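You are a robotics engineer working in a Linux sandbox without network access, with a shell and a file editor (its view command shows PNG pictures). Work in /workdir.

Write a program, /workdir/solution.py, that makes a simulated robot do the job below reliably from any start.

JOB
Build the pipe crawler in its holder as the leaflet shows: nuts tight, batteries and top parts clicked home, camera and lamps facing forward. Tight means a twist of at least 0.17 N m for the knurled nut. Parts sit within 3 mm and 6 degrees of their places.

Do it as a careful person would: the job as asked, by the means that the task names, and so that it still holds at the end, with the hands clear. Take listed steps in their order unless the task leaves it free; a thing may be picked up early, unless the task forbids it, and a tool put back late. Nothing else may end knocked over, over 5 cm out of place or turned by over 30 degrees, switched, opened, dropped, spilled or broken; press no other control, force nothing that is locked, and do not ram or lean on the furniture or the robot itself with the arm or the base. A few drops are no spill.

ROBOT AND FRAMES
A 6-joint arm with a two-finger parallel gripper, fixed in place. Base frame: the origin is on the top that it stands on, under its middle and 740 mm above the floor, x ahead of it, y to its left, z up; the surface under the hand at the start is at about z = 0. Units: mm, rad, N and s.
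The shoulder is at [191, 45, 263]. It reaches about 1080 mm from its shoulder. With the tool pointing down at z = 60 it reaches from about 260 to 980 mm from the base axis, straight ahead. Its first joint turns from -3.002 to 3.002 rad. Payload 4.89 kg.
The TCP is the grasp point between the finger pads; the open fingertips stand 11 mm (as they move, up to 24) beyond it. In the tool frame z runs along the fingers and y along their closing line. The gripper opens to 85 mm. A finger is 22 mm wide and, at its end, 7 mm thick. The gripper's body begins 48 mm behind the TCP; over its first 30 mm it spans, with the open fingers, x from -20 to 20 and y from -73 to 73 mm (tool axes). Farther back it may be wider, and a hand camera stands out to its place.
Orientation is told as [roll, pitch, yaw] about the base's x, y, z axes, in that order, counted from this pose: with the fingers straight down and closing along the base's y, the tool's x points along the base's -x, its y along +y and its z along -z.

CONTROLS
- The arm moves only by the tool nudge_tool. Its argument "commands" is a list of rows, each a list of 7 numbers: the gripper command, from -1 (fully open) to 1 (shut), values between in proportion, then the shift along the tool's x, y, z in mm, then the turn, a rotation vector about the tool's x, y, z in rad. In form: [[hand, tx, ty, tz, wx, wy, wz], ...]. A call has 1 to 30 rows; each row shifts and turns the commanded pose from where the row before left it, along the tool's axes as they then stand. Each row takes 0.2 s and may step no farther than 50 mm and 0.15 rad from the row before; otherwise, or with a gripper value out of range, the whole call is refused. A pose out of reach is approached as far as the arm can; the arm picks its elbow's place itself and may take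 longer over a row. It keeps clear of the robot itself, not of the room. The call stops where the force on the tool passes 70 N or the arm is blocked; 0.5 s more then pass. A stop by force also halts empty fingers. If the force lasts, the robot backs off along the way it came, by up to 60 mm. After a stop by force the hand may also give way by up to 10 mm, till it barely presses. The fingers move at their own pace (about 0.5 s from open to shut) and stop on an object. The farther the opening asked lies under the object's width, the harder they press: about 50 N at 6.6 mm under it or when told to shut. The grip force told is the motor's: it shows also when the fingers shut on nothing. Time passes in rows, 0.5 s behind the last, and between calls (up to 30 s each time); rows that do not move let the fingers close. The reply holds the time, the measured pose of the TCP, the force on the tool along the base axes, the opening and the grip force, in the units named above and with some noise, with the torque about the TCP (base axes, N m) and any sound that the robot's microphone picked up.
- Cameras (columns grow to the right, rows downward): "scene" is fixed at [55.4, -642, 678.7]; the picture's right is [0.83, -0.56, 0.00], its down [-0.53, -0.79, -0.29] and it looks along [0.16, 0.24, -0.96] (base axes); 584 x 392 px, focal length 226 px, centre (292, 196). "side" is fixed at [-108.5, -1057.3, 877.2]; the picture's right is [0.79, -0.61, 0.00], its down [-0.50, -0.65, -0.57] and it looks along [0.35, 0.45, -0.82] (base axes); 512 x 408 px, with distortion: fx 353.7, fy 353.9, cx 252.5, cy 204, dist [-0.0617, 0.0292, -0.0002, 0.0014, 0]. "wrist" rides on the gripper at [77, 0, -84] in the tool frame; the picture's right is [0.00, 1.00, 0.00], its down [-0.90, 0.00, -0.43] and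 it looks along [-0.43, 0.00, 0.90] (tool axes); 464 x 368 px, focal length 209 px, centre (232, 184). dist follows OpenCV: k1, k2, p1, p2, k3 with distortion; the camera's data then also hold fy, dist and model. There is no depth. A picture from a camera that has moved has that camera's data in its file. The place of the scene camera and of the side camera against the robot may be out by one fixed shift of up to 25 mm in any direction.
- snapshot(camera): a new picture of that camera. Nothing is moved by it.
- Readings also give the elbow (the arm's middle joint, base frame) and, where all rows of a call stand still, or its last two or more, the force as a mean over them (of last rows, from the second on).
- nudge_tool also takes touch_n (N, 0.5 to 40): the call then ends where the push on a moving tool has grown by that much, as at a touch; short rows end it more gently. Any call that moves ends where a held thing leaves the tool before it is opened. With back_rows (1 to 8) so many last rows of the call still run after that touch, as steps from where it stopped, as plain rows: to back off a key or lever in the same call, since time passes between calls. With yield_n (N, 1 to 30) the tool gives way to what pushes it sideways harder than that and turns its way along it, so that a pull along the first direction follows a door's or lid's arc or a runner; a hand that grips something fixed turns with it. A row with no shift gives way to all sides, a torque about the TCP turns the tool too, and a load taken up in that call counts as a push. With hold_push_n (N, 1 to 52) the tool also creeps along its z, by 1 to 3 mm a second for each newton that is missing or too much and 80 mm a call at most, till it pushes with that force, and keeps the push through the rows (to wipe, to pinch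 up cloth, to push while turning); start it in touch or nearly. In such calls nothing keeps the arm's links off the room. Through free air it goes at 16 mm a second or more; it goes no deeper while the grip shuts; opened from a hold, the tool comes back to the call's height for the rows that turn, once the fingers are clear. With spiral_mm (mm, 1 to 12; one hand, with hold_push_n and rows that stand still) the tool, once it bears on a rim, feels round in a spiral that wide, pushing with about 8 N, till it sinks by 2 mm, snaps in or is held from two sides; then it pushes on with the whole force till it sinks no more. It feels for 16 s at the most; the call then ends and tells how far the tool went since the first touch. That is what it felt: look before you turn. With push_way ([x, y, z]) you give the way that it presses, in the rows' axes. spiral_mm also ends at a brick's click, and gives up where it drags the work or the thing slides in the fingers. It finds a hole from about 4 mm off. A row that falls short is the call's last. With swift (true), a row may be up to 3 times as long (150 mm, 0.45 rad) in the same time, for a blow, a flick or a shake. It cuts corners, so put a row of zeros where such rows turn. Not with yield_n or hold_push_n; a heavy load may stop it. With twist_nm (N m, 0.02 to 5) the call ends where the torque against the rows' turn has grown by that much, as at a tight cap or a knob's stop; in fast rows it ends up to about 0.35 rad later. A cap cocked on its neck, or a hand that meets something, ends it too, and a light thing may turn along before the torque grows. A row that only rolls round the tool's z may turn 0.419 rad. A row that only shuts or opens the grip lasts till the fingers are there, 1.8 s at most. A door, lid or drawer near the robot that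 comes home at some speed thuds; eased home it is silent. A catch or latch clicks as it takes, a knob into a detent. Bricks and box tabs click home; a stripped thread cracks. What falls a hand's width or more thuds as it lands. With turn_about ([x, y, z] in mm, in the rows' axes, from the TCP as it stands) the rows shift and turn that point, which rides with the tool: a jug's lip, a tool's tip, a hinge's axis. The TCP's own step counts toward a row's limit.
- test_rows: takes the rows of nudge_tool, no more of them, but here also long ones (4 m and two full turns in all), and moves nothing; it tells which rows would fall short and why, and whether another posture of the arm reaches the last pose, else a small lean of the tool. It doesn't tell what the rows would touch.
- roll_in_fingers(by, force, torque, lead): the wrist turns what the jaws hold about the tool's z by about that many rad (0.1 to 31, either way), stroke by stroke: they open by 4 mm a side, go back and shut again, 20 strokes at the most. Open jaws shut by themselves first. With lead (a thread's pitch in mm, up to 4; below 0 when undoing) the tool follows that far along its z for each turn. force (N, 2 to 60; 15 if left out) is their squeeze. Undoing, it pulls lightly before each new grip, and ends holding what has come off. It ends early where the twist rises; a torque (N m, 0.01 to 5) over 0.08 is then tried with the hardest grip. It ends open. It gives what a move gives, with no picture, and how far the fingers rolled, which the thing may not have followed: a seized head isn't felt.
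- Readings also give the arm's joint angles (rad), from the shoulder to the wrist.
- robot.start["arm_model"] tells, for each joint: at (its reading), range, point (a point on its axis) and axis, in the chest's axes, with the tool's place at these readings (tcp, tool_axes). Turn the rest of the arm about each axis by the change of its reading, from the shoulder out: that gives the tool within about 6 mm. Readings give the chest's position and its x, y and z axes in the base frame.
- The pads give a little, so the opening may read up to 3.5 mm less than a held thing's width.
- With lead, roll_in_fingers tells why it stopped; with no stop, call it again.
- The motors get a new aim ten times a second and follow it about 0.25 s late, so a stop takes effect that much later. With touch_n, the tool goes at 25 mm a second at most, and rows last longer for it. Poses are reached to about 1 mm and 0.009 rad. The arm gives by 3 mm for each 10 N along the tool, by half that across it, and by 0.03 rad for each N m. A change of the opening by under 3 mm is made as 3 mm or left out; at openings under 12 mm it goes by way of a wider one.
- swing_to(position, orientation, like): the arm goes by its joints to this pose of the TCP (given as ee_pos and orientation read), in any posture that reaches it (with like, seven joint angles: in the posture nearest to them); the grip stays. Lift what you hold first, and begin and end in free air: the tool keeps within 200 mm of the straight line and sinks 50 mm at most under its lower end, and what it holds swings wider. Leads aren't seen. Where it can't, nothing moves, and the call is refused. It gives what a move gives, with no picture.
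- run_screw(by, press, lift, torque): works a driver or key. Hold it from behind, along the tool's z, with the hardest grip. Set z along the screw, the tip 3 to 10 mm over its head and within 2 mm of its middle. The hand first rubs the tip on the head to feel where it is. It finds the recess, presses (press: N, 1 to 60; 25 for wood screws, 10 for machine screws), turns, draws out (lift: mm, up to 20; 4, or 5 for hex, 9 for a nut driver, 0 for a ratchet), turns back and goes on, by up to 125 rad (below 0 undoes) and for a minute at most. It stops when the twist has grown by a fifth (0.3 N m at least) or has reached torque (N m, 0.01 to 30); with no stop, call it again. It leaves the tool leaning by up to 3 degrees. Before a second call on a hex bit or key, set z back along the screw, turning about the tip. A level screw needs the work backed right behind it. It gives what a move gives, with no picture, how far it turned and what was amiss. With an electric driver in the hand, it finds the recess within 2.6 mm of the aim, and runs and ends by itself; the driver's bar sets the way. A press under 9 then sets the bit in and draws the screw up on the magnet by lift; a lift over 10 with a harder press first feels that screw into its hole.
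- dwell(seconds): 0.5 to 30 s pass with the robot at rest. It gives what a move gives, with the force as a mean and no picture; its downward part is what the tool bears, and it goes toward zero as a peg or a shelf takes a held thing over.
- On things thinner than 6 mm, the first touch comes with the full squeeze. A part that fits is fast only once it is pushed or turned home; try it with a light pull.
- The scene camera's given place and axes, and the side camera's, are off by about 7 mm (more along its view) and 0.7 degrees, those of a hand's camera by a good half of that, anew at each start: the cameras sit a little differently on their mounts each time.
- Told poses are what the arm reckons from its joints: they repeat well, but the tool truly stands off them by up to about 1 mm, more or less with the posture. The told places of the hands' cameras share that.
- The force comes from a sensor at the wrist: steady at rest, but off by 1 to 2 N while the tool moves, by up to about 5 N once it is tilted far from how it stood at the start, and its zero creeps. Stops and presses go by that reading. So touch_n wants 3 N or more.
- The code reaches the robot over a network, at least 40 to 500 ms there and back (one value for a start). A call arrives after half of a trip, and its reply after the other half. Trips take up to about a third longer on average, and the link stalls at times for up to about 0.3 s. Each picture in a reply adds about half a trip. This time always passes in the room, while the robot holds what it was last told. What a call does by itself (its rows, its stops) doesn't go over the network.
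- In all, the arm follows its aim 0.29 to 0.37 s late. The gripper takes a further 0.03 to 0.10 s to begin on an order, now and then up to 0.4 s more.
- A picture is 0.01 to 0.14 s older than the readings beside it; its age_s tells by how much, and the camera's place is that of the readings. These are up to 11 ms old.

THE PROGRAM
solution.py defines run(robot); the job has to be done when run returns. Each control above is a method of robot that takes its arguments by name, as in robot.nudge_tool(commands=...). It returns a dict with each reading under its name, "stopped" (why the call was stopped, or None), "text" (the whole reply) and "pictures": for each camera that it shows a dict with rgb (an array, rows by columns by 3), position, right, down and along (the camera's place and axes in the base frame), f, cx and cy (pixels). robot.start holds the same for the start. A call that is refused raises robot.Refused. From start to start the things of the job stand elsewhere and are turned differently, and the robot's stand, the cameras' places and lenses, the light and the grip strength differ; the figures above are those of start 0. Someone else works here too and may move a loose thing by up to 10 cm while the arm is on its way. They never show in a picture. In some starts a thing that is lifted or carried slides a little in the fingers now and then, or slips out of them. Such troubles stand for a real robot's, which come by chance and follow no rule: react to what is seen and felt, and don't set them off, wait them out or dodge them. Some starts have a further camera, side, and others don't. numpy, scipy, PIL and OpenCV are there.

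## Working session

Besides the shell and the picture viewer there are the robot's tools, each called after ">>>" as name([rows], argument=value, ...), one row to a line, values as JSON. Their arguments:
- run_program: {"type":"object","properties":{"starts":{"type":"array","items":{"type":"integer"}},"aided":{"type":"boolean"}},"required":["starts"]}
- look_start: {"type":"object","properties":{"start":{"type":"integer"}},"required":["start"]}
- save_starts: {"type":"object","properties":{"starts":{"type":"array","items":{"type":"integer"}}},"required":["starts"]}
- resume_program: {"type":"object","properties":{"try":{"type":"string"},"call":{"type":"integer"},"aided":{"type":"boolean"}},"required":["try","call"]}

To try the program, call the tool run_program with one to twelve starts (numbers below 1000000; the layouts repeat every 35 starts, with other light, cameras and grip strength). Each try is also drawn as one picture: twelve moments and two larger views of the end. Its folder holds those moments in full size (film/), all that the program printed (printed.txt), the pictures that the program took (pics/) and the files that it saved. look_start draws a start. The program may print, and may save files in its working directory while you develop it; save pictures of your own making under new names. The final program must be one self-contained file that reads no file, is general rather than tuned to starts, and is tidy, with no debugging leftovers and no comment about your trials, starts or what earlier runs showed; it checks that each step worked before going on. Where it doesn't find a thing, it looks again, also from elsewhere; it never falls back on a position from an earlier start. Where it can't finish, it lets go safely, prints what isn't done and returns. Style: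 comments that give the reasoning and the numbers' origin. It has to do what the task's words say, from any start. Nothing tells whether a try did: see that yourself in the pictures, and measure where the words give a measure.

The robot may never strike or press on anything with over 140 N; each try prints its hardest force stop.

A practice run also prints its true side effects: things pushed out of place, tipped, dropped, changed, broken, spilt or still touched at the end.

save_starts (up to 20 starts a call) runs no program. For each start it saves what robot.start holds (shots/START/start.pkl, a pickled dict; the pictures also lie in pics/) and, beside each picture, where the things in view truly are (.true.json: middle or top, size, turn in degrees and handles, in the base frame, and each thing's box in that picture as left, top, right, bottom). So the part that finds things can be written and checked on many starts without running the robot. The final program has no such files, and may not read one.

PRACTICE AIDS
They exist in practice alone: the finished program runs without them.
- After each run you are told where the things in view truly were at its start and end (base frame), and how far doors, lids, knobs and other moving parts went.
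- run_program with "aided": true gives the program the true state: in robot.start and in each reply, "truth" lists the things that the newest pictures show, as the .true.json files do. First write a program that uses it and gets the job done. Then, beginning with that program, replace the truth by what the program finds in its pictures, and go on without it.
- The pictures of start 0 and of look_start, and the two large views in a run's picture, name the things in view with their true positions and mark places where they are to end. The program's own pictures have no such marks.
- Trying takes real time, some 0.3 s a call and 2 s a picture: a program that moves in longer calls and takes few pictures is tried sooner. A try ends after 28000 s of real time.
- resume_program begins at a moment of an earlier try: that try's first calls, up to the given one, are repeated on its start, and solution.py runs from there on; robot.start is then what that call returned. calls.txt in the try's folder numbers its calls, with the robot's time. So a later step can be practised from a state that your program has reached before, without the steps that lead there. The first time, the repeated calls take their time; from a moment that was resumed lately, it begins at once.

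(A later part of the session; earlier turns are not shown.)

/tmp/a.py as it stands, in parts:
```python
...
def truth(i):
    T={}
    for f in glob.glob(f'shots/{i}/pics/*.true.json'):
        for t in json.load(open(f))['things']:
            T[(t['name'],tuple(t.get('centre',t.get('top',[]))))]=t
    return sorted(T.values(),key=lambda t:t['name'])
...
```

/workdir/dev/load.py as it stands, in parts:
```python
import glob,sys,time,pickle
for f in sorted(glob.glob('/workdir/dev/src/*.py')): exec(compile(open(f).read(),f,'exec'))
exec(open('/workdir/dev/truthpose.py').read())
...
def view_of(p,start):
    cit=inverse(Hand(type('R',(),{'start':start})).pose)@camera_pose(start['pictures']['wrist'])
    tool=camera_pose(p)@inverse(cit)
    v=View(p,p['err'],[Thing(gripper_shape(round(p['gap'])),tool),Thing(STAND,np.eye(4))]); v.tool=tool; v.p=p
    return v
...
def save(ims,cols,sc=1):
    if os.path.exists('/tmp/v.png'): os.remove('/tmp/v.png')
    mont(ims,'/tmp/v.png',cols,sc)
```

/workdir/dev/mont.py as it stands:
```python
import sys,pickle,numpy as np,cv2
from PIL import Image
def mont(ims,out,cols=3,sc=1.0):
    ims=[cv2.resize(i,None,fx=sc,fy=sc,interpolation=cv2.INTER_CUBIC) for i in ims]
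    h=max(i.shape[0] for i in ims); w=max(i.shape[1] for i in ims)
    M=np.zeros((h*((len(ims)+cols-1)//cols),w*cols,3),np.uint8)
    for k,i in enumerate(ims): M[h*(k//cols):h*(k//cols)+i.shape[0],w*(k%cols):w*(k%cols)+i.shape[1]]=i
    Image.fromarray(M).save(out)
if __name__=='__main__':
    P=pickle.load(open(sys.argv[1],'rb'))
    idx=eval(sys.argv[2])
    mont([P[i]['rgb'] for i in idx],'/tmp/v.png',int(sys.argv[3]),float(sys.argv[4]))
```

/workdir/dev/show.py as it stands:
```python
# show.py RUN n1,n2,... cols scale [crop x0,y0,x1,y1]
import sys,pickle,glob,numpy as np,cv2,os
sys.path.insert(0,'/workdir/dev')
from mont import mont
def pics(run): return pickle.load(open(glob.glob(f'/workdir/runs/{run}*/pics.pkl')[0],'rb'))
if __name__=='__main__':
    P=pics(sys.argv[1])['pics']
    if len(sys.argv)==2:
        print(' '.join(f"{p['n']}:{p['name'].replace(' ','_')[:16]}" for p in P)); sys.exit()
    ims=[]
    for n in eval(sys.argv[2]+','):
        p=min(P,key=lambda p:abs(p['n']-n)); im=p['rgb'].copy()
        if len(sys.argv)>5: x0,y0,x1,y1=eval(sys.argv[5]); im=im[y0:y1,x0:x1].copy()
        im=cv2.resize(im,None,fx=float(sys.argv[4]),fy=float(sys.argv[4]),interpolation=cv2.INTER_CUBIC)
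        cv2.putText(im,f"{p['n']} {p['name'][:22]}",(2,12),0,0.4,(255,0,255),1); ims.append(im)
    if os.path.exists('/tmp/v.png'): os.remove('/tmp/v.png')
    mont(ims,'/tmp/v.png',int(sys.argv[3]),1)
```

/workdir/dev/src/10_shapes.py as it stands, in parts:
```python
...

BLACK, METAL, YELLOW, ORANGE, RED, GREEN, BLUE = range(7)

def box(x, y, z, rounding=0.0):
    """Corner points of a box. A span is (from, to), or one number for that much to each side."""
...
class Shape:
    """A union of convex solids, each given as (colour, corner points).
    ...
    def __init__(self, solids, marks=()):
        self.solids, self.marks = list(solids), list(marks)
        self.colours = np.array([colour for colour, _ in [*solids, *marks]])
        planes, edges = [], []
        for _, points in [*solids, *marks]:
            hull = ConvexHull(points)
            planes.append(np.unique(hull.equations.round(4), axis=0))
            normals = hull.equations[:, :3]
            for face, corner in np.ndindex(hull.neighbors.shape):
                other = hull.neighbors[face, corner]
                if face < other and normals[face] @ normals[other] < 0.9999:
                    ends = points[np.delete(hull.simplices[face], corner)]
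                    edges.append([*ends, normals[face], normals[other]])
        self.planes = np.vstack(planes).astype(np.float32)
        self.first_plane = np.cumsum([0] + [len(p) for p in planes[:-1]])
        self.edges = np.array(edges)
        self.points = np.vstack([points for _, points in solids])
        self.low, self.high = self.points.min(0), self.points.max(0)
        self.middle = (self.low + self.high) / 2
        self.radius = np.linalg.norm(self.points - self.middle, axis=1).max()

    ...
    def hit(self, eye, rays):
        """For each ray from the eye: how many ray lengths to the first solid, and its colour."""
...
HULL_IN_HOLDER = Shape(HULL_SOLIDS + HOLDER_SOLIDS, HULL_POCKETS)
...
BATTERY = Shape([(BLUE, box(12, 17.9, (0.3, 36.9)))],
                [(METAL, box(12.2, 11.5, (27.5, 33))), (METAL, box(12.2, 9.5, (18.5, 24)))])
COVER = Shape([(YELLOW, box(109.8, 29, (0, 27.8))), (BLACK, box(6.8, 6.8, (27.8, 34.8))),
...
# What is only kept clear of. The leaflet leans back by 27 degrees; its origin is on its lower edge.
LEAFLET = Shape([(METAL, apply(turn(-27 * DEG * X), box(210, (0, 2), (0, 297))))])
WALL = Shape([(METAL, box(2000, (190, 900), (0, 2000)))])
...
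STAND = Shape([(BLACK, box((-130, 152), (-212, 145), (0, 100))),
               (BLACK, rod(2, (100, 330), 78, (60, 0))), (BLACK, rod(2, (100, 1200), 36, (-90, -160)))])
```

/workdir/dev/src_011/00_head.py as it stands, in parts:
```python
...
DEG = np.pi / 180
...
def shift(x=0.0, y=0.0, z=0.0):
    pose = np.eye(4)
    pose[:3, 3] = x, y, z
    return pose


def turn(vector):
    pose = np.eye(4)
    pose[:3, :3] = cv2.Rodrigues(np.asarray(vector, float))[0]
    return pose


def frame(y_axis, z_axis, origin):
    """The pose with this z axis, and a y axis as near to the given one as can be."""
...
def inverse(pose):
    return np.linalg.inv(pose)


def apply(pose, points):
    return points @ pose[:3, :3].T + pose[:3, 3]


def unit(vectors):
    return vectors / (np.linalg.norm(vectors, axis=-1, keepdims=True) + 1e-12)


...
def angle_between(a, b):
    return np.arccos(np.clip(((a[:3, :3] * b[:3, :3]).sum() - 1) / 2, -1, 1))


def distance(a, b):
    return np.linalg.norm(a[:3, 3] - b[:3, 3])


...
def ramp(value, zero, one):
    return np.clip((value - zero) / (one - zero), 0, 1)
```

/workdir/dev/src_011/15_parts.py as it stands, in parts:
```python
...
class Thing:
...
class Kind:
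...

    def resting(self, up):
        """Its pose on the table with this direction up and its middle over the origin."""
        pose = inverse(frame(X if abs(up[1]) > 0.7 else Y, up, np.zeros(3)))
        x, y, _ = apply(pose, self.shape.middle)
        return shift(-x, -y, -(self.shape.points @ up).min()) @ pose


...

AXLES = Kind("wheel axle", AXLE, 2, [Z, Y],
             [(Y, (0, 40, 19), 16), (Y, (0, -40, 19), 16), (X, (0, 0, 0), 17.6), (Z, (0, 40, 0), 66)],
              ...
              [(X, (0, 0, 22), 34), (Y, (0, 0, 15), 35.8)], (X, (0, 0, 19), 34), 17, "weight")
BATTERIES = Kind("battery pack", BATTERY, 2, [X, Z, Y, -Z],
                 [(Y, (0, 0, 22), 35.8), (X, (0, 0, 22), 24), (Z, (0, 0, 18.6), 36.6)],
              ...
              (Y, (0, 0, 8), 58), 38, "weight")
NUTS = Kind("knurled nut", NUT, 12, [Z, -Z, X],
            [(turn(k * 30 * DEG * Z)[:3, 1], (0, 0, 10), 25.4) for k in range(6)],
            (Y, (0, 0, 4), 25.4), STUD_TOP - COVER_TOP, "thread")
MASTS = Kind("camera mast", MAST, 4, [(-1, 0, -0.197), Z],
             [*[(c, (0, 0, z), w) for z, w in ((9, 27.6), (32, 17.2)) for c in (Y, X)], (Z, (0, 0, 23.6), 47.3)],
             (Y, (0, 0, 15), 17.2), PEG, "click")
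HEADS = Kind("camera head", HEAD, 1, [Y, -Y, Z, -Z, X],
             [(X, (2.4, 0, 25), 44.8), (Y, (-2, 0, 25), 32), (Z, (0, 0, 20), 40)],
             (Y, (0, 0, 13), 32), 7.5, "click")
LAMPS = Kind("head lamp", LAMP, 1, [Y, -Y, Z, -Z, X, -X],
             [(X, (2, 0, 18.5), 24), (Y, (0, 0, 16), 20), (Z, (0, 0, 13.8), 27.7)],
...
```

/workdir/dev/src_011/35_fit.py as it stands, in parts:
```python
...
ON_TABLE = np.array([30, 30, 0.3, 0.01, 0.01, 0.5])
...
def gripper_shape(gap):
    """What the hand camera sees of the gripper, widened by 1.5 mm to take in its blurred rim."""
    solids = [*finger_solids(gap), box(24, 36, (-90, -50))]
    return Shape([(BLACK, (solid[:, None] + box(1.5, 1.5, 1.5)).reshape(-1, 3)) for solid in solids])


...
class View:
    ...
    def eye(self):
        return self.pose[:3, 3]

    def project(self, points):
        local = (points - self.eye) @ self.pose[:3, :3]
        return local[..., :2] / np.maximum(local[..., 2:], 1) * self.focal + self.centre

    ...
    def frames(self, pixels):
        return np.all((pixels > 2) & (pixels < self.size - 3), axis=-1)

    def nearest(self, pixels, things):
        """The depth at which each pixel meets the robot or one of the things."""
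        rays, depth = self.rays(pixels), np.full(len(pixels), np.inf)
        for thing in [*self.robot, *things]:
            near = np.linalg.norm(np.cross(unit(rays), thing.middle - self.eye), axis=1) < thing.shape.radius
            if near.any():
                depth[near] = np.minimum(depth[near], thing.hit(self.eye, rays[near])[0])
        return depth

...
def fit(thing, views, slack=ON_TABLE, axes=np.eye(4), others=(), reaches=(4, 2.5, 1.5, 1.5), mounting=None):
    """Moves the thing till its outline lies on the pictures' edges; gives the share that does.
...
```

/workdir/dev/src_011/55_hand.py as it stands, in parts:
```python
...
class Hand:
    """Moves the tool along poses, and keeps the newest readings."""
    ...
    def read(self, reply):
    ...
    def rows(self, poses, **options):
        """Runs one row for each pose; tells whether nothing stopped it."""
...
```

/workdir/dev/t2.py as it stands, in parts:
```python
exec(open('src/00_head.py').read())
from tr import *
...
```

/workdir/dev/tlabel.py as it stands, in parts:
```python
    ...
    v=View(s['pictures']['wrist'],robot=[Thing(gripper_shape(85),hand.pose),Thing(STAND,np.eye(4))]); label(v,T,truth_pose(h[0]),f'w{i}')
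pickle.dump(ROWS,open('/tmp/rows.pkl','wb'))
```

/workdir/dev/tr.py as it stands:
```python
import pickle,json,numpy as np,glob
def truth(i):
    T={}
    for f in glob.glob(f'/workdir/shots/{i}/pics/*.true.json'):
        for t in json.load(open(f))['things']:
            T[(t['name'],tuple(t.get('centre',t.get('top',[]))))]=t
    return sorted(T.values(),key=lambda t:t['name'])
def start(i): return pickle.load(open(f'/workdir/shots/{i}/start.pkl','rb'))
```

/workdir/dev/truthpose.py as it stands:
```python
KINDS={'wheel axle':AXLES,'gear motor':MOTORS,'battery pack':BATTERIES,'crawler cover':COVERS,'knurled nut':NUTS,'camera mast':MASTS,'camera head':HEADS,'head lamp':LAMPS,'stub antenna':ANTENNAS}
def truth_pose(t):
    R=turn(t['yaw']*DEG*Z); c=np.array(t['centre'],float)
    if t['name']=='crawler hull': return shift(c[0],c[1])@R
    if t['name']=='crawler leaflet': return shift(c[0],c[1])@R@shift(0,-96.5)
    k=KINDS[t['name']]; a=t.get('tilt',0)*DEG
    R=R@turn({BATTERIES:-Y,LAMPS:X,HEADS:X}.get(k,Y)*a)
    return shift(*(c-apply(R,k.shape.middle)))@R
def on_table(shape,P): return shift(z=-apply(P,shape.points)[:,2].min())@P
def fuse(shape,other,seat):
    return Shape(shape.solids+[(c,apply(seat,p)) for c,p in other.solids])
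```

```bash
cd /workdir/dev; cat > tplot.py <<'E'
from load import *
R=pickle.load(open('/tmp/rows.pkl','rb'))
def feat(rgb,tab):
    l=np.log((rgb+12)/(tab+12)); return np.c_[l.mean(1),l[:,0]-l[:,1],l[:,1]-l[:,2]]
G={}
for tag,n,c,rgb,tab in R: G.setdefault((n,c),[]).append(feat(rgb,tab))
groups=[([('table',-1),('camera mast',1),('head lamp',0),('camera head',5)],.4),([('table',-1),('hull',1),('leaflet',1),('wheel axle',0)],.4),([('table',-1),('crawler cover',2),('wheel axle',2),('stub antenna',3),('knurled nut',4),('battery pack',6),('battery pack',1)],1.8)]
C=[(200,160,0),(255,0,255),(0,0,0),(0,160,0),(255,0,0),(0,0,255),(0,200,200)]; top=[];bot=[]
for g,r in groups:
    a=np.full((420,420,3),255,np.uint8); b=a.copy()
    for im in (a,b): im[210]=im[:,210]=190
    for key,c in zip(g,C):
        f=np.vstack(G[key]); f=f[np.random.permutation(len(f))[:1500]]
        for L,x,y in f: cv2.circle(a,(int(210+x/r*210),int(210-y/r*210)),1,c,-1); cv2.circle(b,(int(210+L/2*210),int(210-y/r*210)),1,c,-1)
        cv2.putText(a,str(key),(2,12+13*g.index(key)),0,.4,c)
    top.append(a); bot.append(b)
save(top+bot,3)
for key,f in sorted(G.items()):
    f=np.vstack(f); print(str(key).ljust(22),len(f),*[np.percentile(f[:,k],(3,50,97)) for k in range(3)])
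T=np.array([r[4] for r in R if r[1]=='table']); print('table',np.percentile(T[:,1],(0,50,100)),np.percentile(np.log(T[:,0]/T[:,1]),(0,50,100)),np.percentile(np.log(T[:,1]/T[:,2]),(0,50,100)))
E
python3 tplot.py
```

```text
('battery pack', np.int64(1)) 2929 [-0.51  0.08  0.4 ] [-0.32 -0.13 -0.08] [-0.6  -0.33 -0.23]
('battery pack', np.int64(6)) 7560 [-1.13 -0.5  -0.05] [-0.54 -0.36 -0.12] [-0.74 -0.62 -0.34]
('camera head', np.int64(0)) 3113 [-1.77 -1.22 -0.69] [-0.17 -0.05  0.03] [-0.19 -0.11  0.03]
('camera head', np.int64(5)) 4370 [-1.28 -0.7  -0.31] [-0.35 -0.28 -0.11] [-0.06  0.01  0.1 ]
('camera mast', np.int64(0)) 1441 [-1.72 -1.05 -0.45] [-0.12 -0.05  0.05] [-0.2  -0.13  0.02]
('camera mast', np.int64(1)) 3113 [-0.73 -0.3   0.18] [-0.08 -0.02  0.05] [-0.16 -0.08  0.01]
('crawler cover', np.int64(0)) 1311 [-1.86 -1.4  -0.86] [-0.05  0.17  0.38] [-0.15  0.34  1.23]
('crawler cover', np.int64(2)) 3720 [-0.9  -0.55 -0.25] [0.17 0.2  0.23] [0.68 1.2  1.65]
('gear motor', np.int64(0)) 2799 [-1.84 -1.35 -0.76] [-0.08 -0.02  0.05] [-0.17 -0.08  0.05]
('gear motor', np.int64(1)) 2708 [-0.65 -0.28  0.53] [-0.08 -0.02  0.06] [-0.16 -0.09  0.02]
('head lamp', np.int64(0)) 6925 [-1.87 -1.23 -0.92] [-0.08 -0.04  0.04] [-0.18 -0.13  0.03]
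('head lamp', np.int64(1)) 2259 [-0.81 -0.13  0.4 ] [-0.09 -0.04  0.02] [-0.16 -0.06  0.01]
('hull', np.int64(0))  6540 [-2.05 -1.3  -0.63] [-0.1  -0.05  0.03] [-0.2  -0.15 -0.01]
('hull', np.int64(1))  6342 [-1.31 -0.33  0.49] [-0.1  -0.05  0.04] [-0.19 -0.14  0.01]
('knurled nut', np.int64(0)) 327 [-2.12 -1.89 -1.41] [0.44 1.09 1.56] [-0.18 -0.1   0.13]
('knurled nut', np.int64(4)) 5962 [-1.48 -1.06 -0.29] [0.8  1.23 1.41] [-0.06  0.04  0.16]
('leaflet', np.int64(1)) 4395 [-1.08  0.08  0.41] [-0.09 -0.04  0.23] [-0.14 -0.1   0.74]
('stub antenna', np.int64(0)) 10 [-1.64 -1.32 -0.97] [0.63 0.77 1.03] [0.39 0.64 0.79]
('stub antenna', np.int64(3)) 2224 [-0.98 -0.41 -0.13] [0.35 0.58 0.66] [0.17 0.51 0.73]
('table', -1)          83400 [-0.38 -0.    0.21] [-0.02 -0.    0.03] [-0.03 -0.    0.03]
('wheel axle', np.int64(0)) 4960 [-1.86 -1.2  -0.84] [-0.08 -0.04  0.11] [-0.19 -0.13  0.14]
('wheel axle', np.int64(1)) 2979 [-1.03 -0.13  0.5 ] [-0.08 -0.04  0.18] [-0.16 -0.11  0.54]
('wheel axle', np.int64(2)) 4333 [-1.04 -0.64  0.33] [0.03 0.2  0.29] [0.27 0.68 1.28]
table [ 73.26 127.6  172.26] [0.01 0.08 0.13] [0.09 0.16 0.21]
```

View /tmp/v.png

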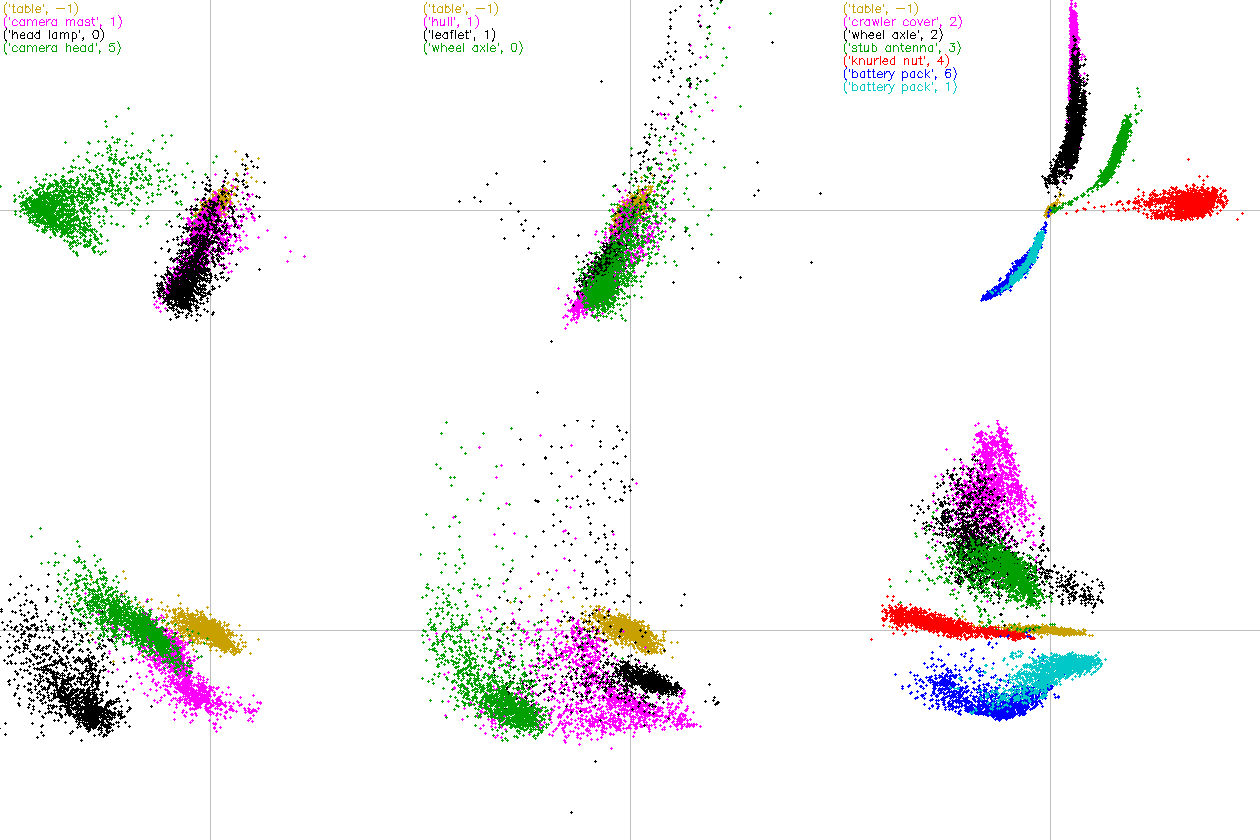

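```bash
cd /workdir/dev; python3 - <<'E'
def sub(p,a,b,c=1):
    s=open(p).read(); assert a in s,(p,a); open(p,'w').write(s.replace(a,b))
sub('src/00_head.py','BLACK, METAL','BLACK, METAL') if 0 else None
import glob
for f in glob.glob('src/*.py'):
    if 'BLACK, METAL, YELLOW, ORANGE, RED, GREEN, BLUE = range(7)' in open(f).read(): sub(f,'BLACK, METAL, YELLOW, ORANGE, RED, GREEN, BLUE = range(7)','BLACK, METAL, YELLOW, ORANGE, RED, GREEN, BLUE, PRINT, PAPER, BENCH = range(10)')
sub('src/10_shapes.py','[(METAL, box(12.2, 11.5, (27.5, 33))), (METAL, box(12.2, 9.5, (18.5, 24)))]','[(PRINT, box(12.2, 11.5, (27.5, 33))), (PRINT, box(12.2, 9.5, (18.5, 24)))]')
sub('src/10_shapes.py','LEAFLET = Shape([(METAL,','LEAFLET = Shape([(PAPER,')
E
cat > src/40_find.py <<'E'
# ------------------------------------------------------------------------------- finding things

# A pixel's tone is the logarithm of its brightness, of red over green and of green over blue, each
# taken against the bench in the same picture: that cancels the light and the camera's colour cast.
# The ranges hold some 95 % of each material's pixels in sample pictures of the kit.
TONES = np.array([[1 / 3, 1, 0], [1 / 3, -1, 1], [1 / 3, 0, -1]], np.float32)
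PALETTE = {BLACK: ((-9, -0.85), (-0.12, 0.12), (-0.32, 0.05)),
           METAL: ((-0.9, 9), (-0.1, 0.06), (-0.22, -0.02)),
           YELLOW: ((-9, 9), (0.05, 0.3), (0.33, 9)),
           ORANGE: ((-9, 9), (0.4, 0.72), (0.22, 0.9)),
           RED: ((-9, 9), (0.62, 9), (-0.25, 0.12)),
           GREEN: ((-1.5, 0), (-0.5, -0.2), (-0.14, 0.12)),
           BLUE: ((-9, -0.25), (-0.7, -0.12), (-9, -0.42)),
           PRINT: ((0, 9), (-0.35, -0.08), (-0.48, -0.22)),
           PAPER: ((-0.3, 9), (-0.09, 0.02), (-0.16, -0.06)),
           BENCH: ((-0.65, 0.35), (-0.035, 0.045), (-0.03, 0.04))}
BEIGE = np.array([0.075, 0.15])     # the bench's own two ratios; a colour cast shifts them by up to 0.07


class ColourView(View):
    """A view that knows how well each pixel agrees with each colour, from 0 to 1."""

    def __init__(self, picture, work, error=np.eye(4), robot=(), things=()):
        super().__init__(picture, error, robot)
        self.layers = {}
        tones = np.log(cv2.GaussianBlur(self.rgb, (0, 0), 0.6) + 12) @ TONES    # 12 damps the grain in the dark
        tones -= self.bench_tone(tones, work, things)
        tones[..., 2] += 0.065 * np.clip(tones[..., 0], -0.8, 0.4)              # shade is a little yellower
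        self.colours = np.zeros((len(PALETTE), *tones.shape[:2]), np.float32)
        for colour, ranges in PALETTE.items():
            low, high = np.array(ranges, np.float32).T
            blur = np.float32((0.2, 0.03, 0.03) if colour in (BENCH, PAPER) else (0.2, 0.07, 0.07))
            self.colours[colour] = np.exp(-(((tones - np.clip(tones, low, high)) / blur) ** 2).sum(-1))
        self.colours[:BENCH] *= 1 - self.colours[BENCH]

    def pixel_grid(self, step):
        return np.mgrid[:self.size[1]:step, :self.size[0]:step][::-1].transpose(1, 2, 0)

    def bench_tone(self, tones, work, things):
        """The commonest beige among the pixels that may show the table round the work."""
        pixels, tones = self.pixel_grid(5).reshape(-1, 2), tones[::5, ::5].reshape(-1, 3)
        rays = self.rays(pixels)
        spots = self.eye - rays * self.eye[2] / np.minimum(rays[:, 2:], -0.01)
        weights = (np.exp(-((spots - work) ** 2).sum(1) / 400 ** 2 - ((tones[:, 1:] - BEIGE) ** 2).sum(1) / 0.1 ** 2)
                   * np.isinf(self.nearest(pixels, things)) * ramp(tones[:, 0], 3.7, 4.3) + 1e-12)
        counts, *bins = np.histogram2d(*tones[:, 1:].T, 60, np.c_[BEIGE - 0.15, BEIGE + 0.15], weights=weights)
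        peak = np.unravel_index(cv2.GaussianBlur(counts, (0, 0), 3).argmax(), counts.shape)
        weights *= np.exp(-((tones[:, 1:] - (bins[0][peak[0]], bins[1][peak[1]])) ** 2).sum(1) / 0.03 ** 2) + 1e-12
        return np.average(tones, axis=0, weights=weights).astype(np.float32)

    def known(self, things):
        """The depth and colour of the robot and these things, at every second pixel."""
        grid = self.pixel_grid(2)
        depth, colour = np.full(grid.shape[:2], np.inf, np.float32), np.full(grid.shape[:2], -1)
        for thing in [*self.robot, *things]:
            key = thing.shape, thing.pose.tobytes()
            if key not in self.layers:
                rays = self.rays(grid.reshape(-1, 2))
                near = np.flatnonzero(self.passes(rays, thing))
                layer = np.full((len(rays), 2), 1e6, np.float32)
                layer[near] = np.transpose(thing.hit(self.eye, rays[near]))
                layer[np.isinf(layer[:, 0])] = 1e6
                # One cell more all round takes in the blurred rim.
                layer = layer.reshape(grid.shape)
                layer = np.where(layer < 1e6, layer, cv2.erode(layer, np.ones((3, 3))))
                covered = np.nonzero(layer[..., 0] < 1e6)
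                self.layers[key] = covered, *layer[covered].T
            covered, depths, colours = self.layers[key]
            colour[covered] = np.where(depths < depth[covered], colours, colour[covered])
            depth[covered] = np.minimum(depths, depth[covered])
        return depth, colour

    def tell(self, points, colours, known):
        """How well each point shows its colour, and whether the picture can tell at all.

        It can't where a known thing hides the point, or lies behind it and may look the same.
        """
        pixels = self.project(points)
        column, row = np.moveaxis(np.clip(pixels + 0.5, 0, self.size - 1).astype(int), -1, 0)
        depth, behind = self.depth(points), known[1][row // 2, column // 2]
        telling = (self.frames(pixels) & (depth > 20) & (depth < known[0][row // 2, column // 2])
                   & (behind != colours) & (behind != PAPER) & ((behind != METAL) | (colours != BLACK)))
        return self.colours[colours, row, column] * telling, telling

    def samples(self, thing):
        """Points all over the thing as it shows from here and in a ring round it, with its colours."""
        ahead = thing.middle - self.eye
        plane = frame(thing.pose[:3, np.abs(ahead @ thing.pose[:3, :3] / np.ptp(thing.shape.points, axis=0)).argmin()],
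                      ahead, self.eye)
        corners = apply(inverse(plane) @ thing.pose, thing.shape.points)
        corners = corners[:, :2] / np.maximum(corners[:, 2:], 0.3 * np.linalg.norm(ahead))
        low, high = corners.min(0), corners.max(0)
        cell = np.sqrt((high - low).prod() / 400)
        grid = np.meshgrid(*[np.arange(a - 1.5 * cell, b + 2 * cell, cell) for a, b in zip(low, high)], 1)
        rays = np.concatenate(grid, axis=-1) @ plane[:3, :3].T
        layer = np.transpose(thing.hit(self.eye, rays.reshape(-1, 3))).reshape(*rays.shape[:2], 2)
        inside = np.isfinite(layer[..., 0])
        layer = np.where(inside[..., None], layer, 1e6).astype(np.float32)
        for _ in range(2):
            layer = np.where(layer < 1e6, layer, cv2.erode(layer, np.ones((3, 3))))
        used = layer[..., 0] < 1e6
        return self.eye + rays[used] * layer[used][:, :1], layer[used][:, 1].astype(int), inside[used]


class Search:
    """Looks for shapes in some views, among the things that are already known."""

    def __init__(self, views, others):
        self.views, self.others = views, others
        self.known = {view: view.known(others) for view in views}

    def likeness(self, thing, views, shifts=np.zeros((1, 3))):
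        """For each shift of the thing: how well its colours fill its outline, less how far they spill over it.

        A true match gives 0.5 to 0.9. The tenth of a view that is added drags a mostly hidden one down.
        """
        filled, seen, spilt, seen_round = np.array([[0], [0.1], [0.05], [0.1]]) * np.ones(len(shifts))
        for view in views:
            points, colours, inside = view.samples(thing)
            shown, telling = view.tell(points + shifts[:, None], colours, self.known[view])
            filled += shown[:, inside].mean(1)
            seen += telling[:, inside].mean(1)
            spilt += shown[:, ~inside].mean(1)
            seen_round += telling[:, ~inside].mean(1)
        return filled / seen - spilt / seen_round

    def shown(self, thing, view):
        """The share of the thing on which the view can tell."""
        points, colours, inside = view.samples(thing)
        return view.tell(points, colours, self.known[view])[1][inside].mean()

    def seeds(self, shape, around, reach, count, height):
        """The places within reach of a point where a patch of the shape's colour and size stands out most."""
        cell = shape.radius / 8
        steps = np.arange(-reach - 3 * shape.radius, reach + 3 * shape.radius, cell)
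        points = np.concatenate(np.meshgrid(around[0] + steps, around[1] + steps, height), axis=-1)
        sums = np.zeros((*points.shape[:2], 2), np.float32)
        for view in self.views:
            told = [view.tell(points, colour, self.known[view]) for colour in shape.main_colours]
            nearness = (300 / np.linalg.norm(points - view.eye, axis=-1)) ** 4
            sums += np.dstack(np.max(told, axis=0)) * nearness[..., None]
        narrow, wide = [cv2.GaussianBlur(sums, (0, 0), width) for width in (3, 8)]
        patch = (narrow[..., 0] / (narrow[..., 1] + 0.2 * wide[..., 1] + 1e-3)
                 - wide[..., 0] / (wide[..., 1] + 1e-3))
        peaks = ((patch == cv2.dilate(patch, np.ones((9, 9)))) & (patch > 0.04)
                 & (np.linalg.norm(points[..., :2] - around[:2], axis=-1) < reach))
        return points[peaks][np.argsort(-patch[peaks])[:count]] * (1, 1, 0)

    def best(self, shape, poses, shifts, slack=ON_TABLE):
        """The (score, pose) that explains the views best, starting from these poses and their shifts."""
        middle = Thing(shape, poses[0])
        merits = [self.shown(middle, view) / np.linalg.norm(middle.middle - view.eye) for view in self.views]
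        views = [self.views[k] for k in np.argsort(merits)[:-4:-1] if merits[k] >= 0.5 * max(merits)]
        rough = []
        for pose in poses:
            scores = self.likeness(Thing(shape, pose), views, shifts)
            rough.append((scores.max(), shift(*shifts[scores.argmax()]) @ pose))
        rough.sort(key=lambda entry: -entry[0])
        found, tried = [(0.0, rough[0][1])], []
        for score, pose in rough:
            if len(tried) < 8 and score > max(0.1, rough[0][0] - 0.15) and all(
                    angle_between(pose, other) > 0.6 for other in tried):
                tried.append(pose)
                thing = Thing(shape, pose)
                share = fit(thing, views, slack, others=self.others, reaches=(3, 2, 1.5, 1.5))
                found.append(((2 * self.likeness(thing, views)[0] + share) / 3, thing.pose))
        return max(found, key=lambda entry: entry[0])

    def at(self, kind, place):
        """The best (score, pose) of a part that rests in any way about this place on a level support."""
        poses = [shift(*place) @ turn(yaw * Z) @ kind.resting(up) for up in kind.ups for yaw in kind.yaws(up)]
        return self.best(kind.shape, poses, shifts_within(kind.shape.radius / 2, kind.shape.radius / 6))

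    def near(self, kind, around, reach, count=3):
        """The best (score, pose) of a part on the table within reach of a point."""
        height = apply(kind.resting(kind.ups[0]), kind.shape.middle)[2]
        return max((self.at(kind, seed) for seed in self.seeds(kind.shape, around, reach, count, 1.3 * height)),
                   key=lambda entry: entry[0], default=(0.0, None))


def shifts_within(reach, step):
    steps = np.arange(-round(reach / step), round(reach / step) + 1) * step
    return np.array([(x, y, 0) for x in steps for y in steps if np.hypot(x, y) < reach + step / 2])


E
python3 - <<'E'
def sub(p,a,b,c=1):
    s=open(p).read(); assert a in s,(p,a); open(p,'w').write(s.replace(a,b))
sub('/workdir/dev/src/35_fit.py','''            near = np.linalg.norm(np.cross(unit(rays), thing.middle - self.eye), axis=1) < thing.shape.radius
''','''            near = self.passes(rays, thing)
''')
sub('/workdir/dev/src/35_fit.py','''    def nearest(self''','''    def passes(self, rays, thing):
        """Which rays go through the ball round the thing."""
        ahead = thing.middle - self.eye
        return ahead @ ahead - np.maximum(unit(rays) @ ahead, 0) ** 2 < thing.shape.radius ** 2

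    def nearest(self''')
sub('/workdir/dev/src/10_shapes.py','''        self.radius = np''','''        self.main_colours = [colour for colour in set(self.colours) if bulk[colour] > bulk.max() / 5]
        self.radius = np''')
sub('/workdir/dev/src/10_shapes.py','''        planes, edges = [], []
        for _, points in [*solids, *marks]:
            hull = ConvexHull(points)
''','''        planes, edges, bulk = [], [], np.zeros(BENCH)
        for colour, points in [*solids, *marks]:
            hull = ConvexHull(points)
            bulk[colour] += hull.volume * (len(planes) < len(solids))
''')
sub('/workdir/dev/src/15_parts.py','''    def resting(self''','''    def yaws(self, up):
        """Turns about the vertical that a search has to try; they shift its far ends by 7 mm at most."""
        span = 2 * np.pi / (len(self.twins) if abs(up[2]) > 0.99 else 1)
        return np.linspace(0, span, int(np.ceil(span / min(20 * DEG, 14 / self.shape.radius))), endpoint=False)

    def resting(self''')
E
cat >> load.py <<'E'
def cview_of(p,start):
    v0=view_of(p,start); H=p['crawler']
    v=ColourView(p,H[:3,3] if H is not None else v0.tool[:3,3]*(1,1,0),p['err'],v0.robot); v.tool=v0.tool; v.p=p; return v
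CC=np.array([(0,0,0),(150,150,255),(255,255,0),(255,140,0),(255,0,0),(0,200,0),(0,0,255),(0,255,255),(255,255,255),(150,130,90)],float)
def paint(v):
    c=v.colours.copy(); c[PAPER]*=1.01; k=c.argmax(0); m=c.max(0)[...,None]; return (CC[k]*m+(1-m)*np.array([255,0,255])*.6).astype(np.uint8)
E
cat > t8.py <<'E'
from load import *
ims=[]
for i in (8,17,33,27):
    s=start(i); hand=Hand(type('R',(),{'start':s})); work=hand.pose[:3,3]*(1,1,0)
    t=time.time(); v=ColourView(s['pictures']['scene'],work); w=ColourView(s['pictures']['wrist'],work,robot=[Thing(gripper_shape(85),hand.pose)]); print(time.time()-t)
    ims+=[cv2.resize(x,(340,250),interpolation=cv2.INTER_AREA) for x in (v.rgb.astype(np.uint8),paint(v),w.rgb.astype(np.uint8),paint(w))]
save(ims,4)
E
OMP_NUM_THREADS=1 python3 t8.py
```

```text
0.15642714500427246
0.13510727882385254
0.13345766067504883
0.13160920143127441
```

View /tmp/v.png

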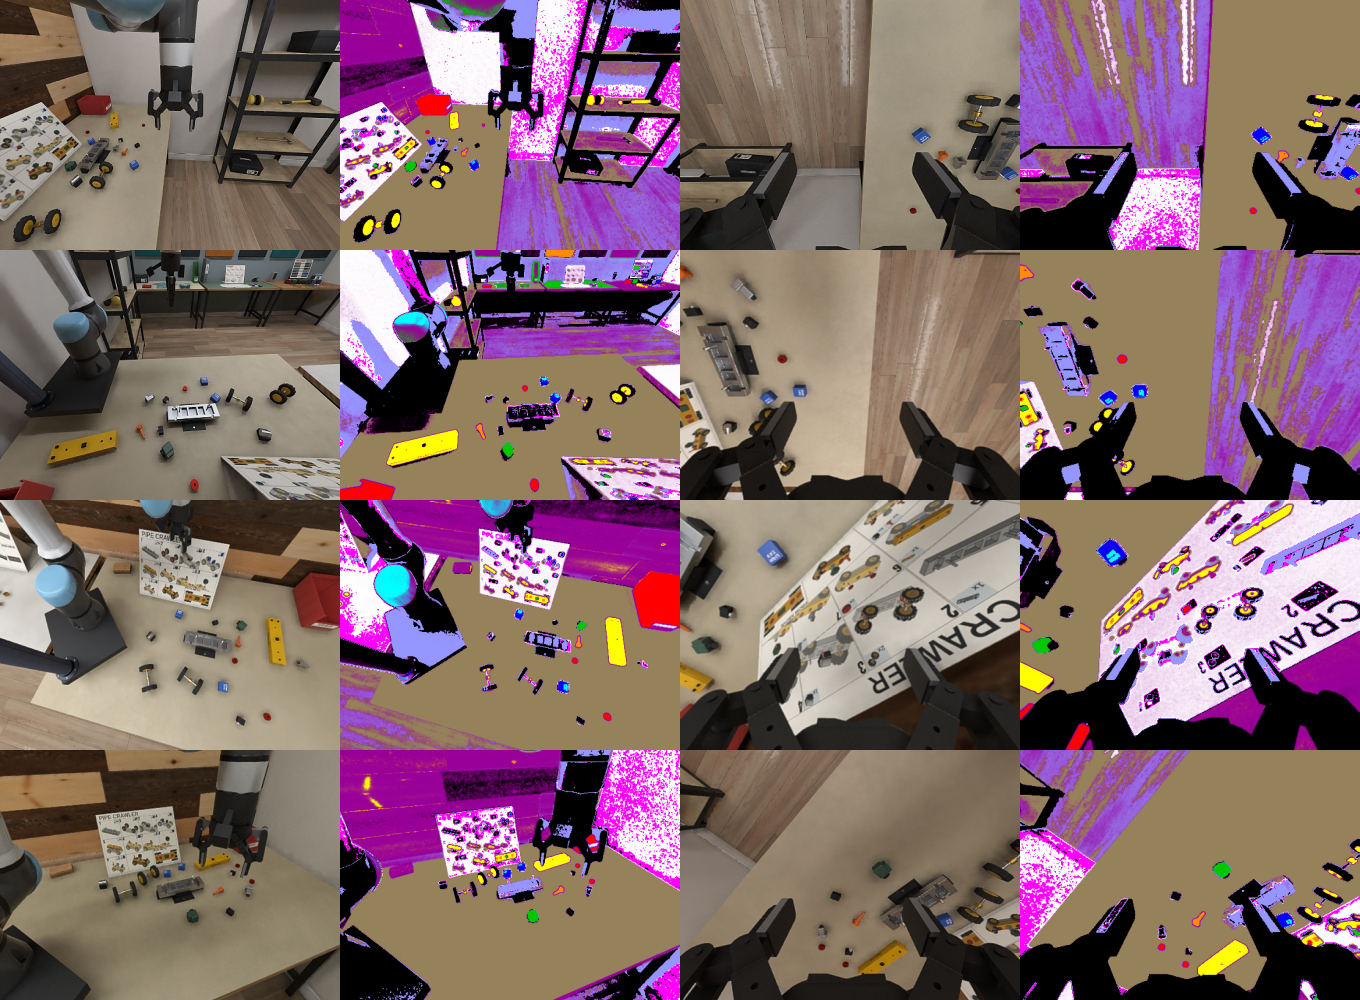

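```bash
cd /workdir/dev; sed -i 's/m=c.max(0)\[...,None\]/m=c.max(0)[...,None].clip(0,1)/' load.py; cat > thull.py <<'E'
from load import *
for i in eval(sys.argv[1]):
    s=start(i); hand=Hand(type('R',(),{'start':s})); work=hand.pose[:3,3]*(1,1,0); t0=time.time()
    robot=[Thing(gripper_shape(85),hand.pose),Thing(STAND,np.eye(4))]
    h=[t for t in truth(i)+(truth(i%35) if 0 else []) if t['name']=='crawler hull']; H=truth_pose(h[0]) if h else None
    out=[]
    for cam in ('scene','wrist'):
        v=ColourView(s['pictures'][cam],work,robot=robot); S=Search([v],[])
        c=[(*S.best(HULL_IN_HOLDER,[shift(*seed)@turn(y*DEG*Z) for y in range(0,180,9)],shifts_within(60,12)),k) for k,seed in enumerate(S.seeds(HULL_IN_HOLDER,work,550,6,35))]
        c.sort(key=lambda e:-e[0])
        if not c: out.append('none'); continue
        if H is None and cam=='scene': H=c[0][1]; out.append('(no truth)')
        bad=[x for x in c if distance(x[1],H)>60]; good=[x for x in c if distance(x[1],H)<=60]
        out.append(f"{cam} "+(f"{good[0][0]:.2f} k{good[0][2]} d{distance(good[0][1],H):.0f} a{min(angle_between(good[0][1],H),np.pi-angle_between(good[0][1],H))/DEG:.0f}" if good else 'MISS')+f" false {bad[0][0] if bad else 0:.2f}")
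    print(i,' | '.join(out),f'{time.time()-t0:.1f}s')
E
(OMP_NUM_THREADS=1 python3 thull.py "range(0,28)" > /tmp/a.txt &  OMP_NUM_THREADS=1 python3 thull.py "range(28,55)" > /tmp/b.txt; wait); cat /tmp/a.txt /tmp/b.txt
```

```text
0 scene 0.72 k0 d18 a0 false 0.43 | wrist 0.77 k0 d1 a0 false 0.38 1.5s
1 scene 0.69 k0 d24 a1 false 0.32 | wrist 0.64 k0 d2 a1 false 0.31 1.2s
2 (no truth) | scene 0.75 k0 d0 a0 false 0.52 | wrist 0.66 k0 d7 a1 false 0.34 1.5s
3 scene 0.69 k0 d24 a1 false 0.31 | wrist 0.60 k0 d10 a0 false 0.36 1.6s
4 scene 0.57 k0 d31 a2 false 0.38 | wrist 0.72 k0 d6 a0 false 0.39 1.6s
5 (no truth) | scene 0.73 k0 d0 a0 false 0.35 | wrist 0.47 k0 d23 a4 false 0.26 1.5s
6 scene 0.81 k0 d10 a0 false 0.52 | wrist 0.66 k0 d10 a0 false 0.35 1.4s
7 (no truth) | scene 0.67 k0 d0 a0 false 0.31 | wrist MISS false 0.27 1.4s
8 (no truth) | scene 0.67 k0 d0 a0 false 0.25 | wrist 0.66 k0 d9 a0 false 0.30 1.4s
9 (no truth) | scene 0.74 k0 d0 a0 false 0.48 | wrist 0.74 k0 d13 a0 false 0.35 1.7s
10 scene 0.72 k0 d18 a0 false 0.41 | wrist 0.77 k0 d7 a0 false 0.40 1.5s
11 scene 0.76 k0 d22 a0 false 0.43 | wrist 0.68 k0 d11 a0 false 0.32 1.5s
12 scene 0.74 k0 d18 a0 false 0.35 | wrist 0.59 k0 d3 a1 false 0.31 1.5s
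13 scene 0.65 k0 d33 a1 false 0.39 | wrist 0.49 k1 d12 a0 false 0.32 1.3s
14 scene 0.71 k0 d18 a1 false 0.40 | wrist 0.64 k0 d5 a0 false 0.37 1.5s
15 scene 0.67 k0 d11 a1 false 0.38 | wrist 0.66 k0 d10 a0 false 0.32 1.4s
16 (no truth) | scene 0.73 k0 d0 a0 false 0.26 | wrist 0.25 k0 d28 a9 false 0.26 1.4s
17 (no truth) | scene 0.65 k0 d0 a0 false 0.23 | wrist 0.69 k0 d13 a1 false 0.18 1.5s
18 scene 0.63 k0 d27 a1 false 0.40 | wrist 0.39 k0 d13 a9 false 0.32 1.2s
19 (no truth) | scene 0.69 k0 d0 a0 false 0.25 | wrist 0.60 k0 d34 a1 false 0.27 1.5s
20 scene 0.73 k0 d18 a0 false 0.38 | wrist 0.72 k0 d3 a0 false 0.42 1.4s
21 scene 0.78 k0 d17 a0 false 0.42 | wrist 0.68 k0 d10 a1 false 0.39 1.2s
22 scene 0.69 k0 d33 a1 false 0.20 | wrist 0.63 k0 d6 a0 false 0.29 1.6s
23 scene 0.65 k0 d19 a0 false 0.18 | wrist 0.78 k0 d4 a0 false 0.34 1.2s
24 (no truth) | scene 0.73 k0 d0 a0 false 0.23 | wrist 0.67 k0 d7 a1 false 0.27 1.4s
25 scene 0.73 k0 d25 a1 false 0.44 | wrist 0.70 k0 d2 a0 false 0.36 1.3s
26 scene 0.71 k0 d12 a0 false 0.25 | wrist 0.66 k1 d6 a0 false 0.32 0.9s
27 scene 0.65 k1 d15 a1 false 0.31 | wrist 0.67 k0 d4 a0 false 0.34 1.2s
28 scene 0.70 k0 d7 a1 false 0.39 | wrist 0.79 k0 d2 a0 false 0.36 1.4s
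29 (no truth) | scene 0.74 k0 d0 a0 false 0.49 | wrist 0.30 k1 d15 a6 false 0.35 1.2s
30 (no truth) | scene 0.73 k0 d0 a0 false 0.46 | wrist 0.68 k0 d24 a0 false 0.37 1.4s
31 (no truth) | scene 0.73 k0 d0 a0 false 0.22 | wrist 0.60 k0 d28 a2 false 0.22 1.6s
32 scene 0.76 k1 d23 a0 false 0.26 | wrist 0.57 k0 d9 a0 false 0.27 1.6s
33 scene 0.78 k0 d22 a0 false 0.52 | wrist 0.41 k0 d13 a0 false 0.29 1.3s
34 scene 0.78 k0 d16 a1 false 0.43 | wrist 0.77 k0 d7 a0 false 0.40 1.3s
35 scene 0.78 k0 d12 a1 false 0.41 | wrist 0.57 k0 d5 a1 false 0.45 1.5s
36 (no truth) | scene 0.69 k0 d0 a0 false 0.31 | wrist 0.70 k0 d2 a0 false 0.34 1.5s
37 scene 0.76 k0 d9 a0 false 0.47 | wrist 0.62 k0 d6 a0 false 0.29 1.5s
38 (no truth) | scene 0.66 k0 d0 a0 false 0.32 | wrist 0.69 k0 d21 a0 false 0.26 1.3s
39 scene 0.75 k0 d15 a0 false 0.40 | wrist 0.73 k0 d1 a0 false 0.37 1.7s
40 scene 0.68 k0 d13 a0 false 0.41 | wrist 0.71 k0 d10 a0 false 0.35 1.4s
41 (no truth) | scene 0.75 k0 d0 a0 false 0.28 | wrist 0.41 k0 d26 a5 false 0.28 1.5s
42 scene 0.65 k0 d35 a0 false 0.31 | wrist 0.71 k0 d4 a0 false 0.33 1.5s
43 (no truth) | scene 0.68 k0 d0 a0 false 0.39 | wrist 0.56 k1 d4 a1 false 0.36 1.4s
44 scene 0.76 k0 d20 a1 false 0.26 | wrist 0.57 k1 d5 a0 false 0.29 1.2s
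45 (no truth) | scene 0.75 k0 d0 a0 false 0.44 | wrist 0.67 k0 d11 a0 false 0.41 1.5s
46 scene 0.74 k0 d15 a1 false 0.45 | wrist 0.65 k0 d7 a0 false 0.37 1.3s
47 scene 0.74 k0 d21 a1 false 0.44 | wrist 0.61 k0 d14 a0 false 0.34 1.4s
48 scene 0.74 k0 d28 a0 false 0.47 | wrist 0.69 k0 d4 a0 false 0.34 1.6s
49 scene 0.65 k0 d7 a1 false 0.42 | wrist 0.69 k0 d10 a0 false 0.41 1.5s
50 scene 0.63 k0 d43 a0 false 0.40 | wrist 0.72 k0 d1 a0 false 0.32 1.6s
51 (no truth) | scene 0.65 k0 d0 a0 false 0.16 | wrist 0.50 k0 d27 a7 false 0.27 1.2s
52 scene 0.64 k0 d27 a0 false 0.21 | wrist 0.59 k0 d3 a1 false 0.19 1.6s
53 scene 0.76 k0 d17 a0 false 0.28 | wrist 0.65 k0 d4 a0 false 0.36 1.3s
54 scene 0.70 k0 d22 a0 false 0.36 | wrist 0.67 k1 d2 a0 false 0.32 1.6s
```

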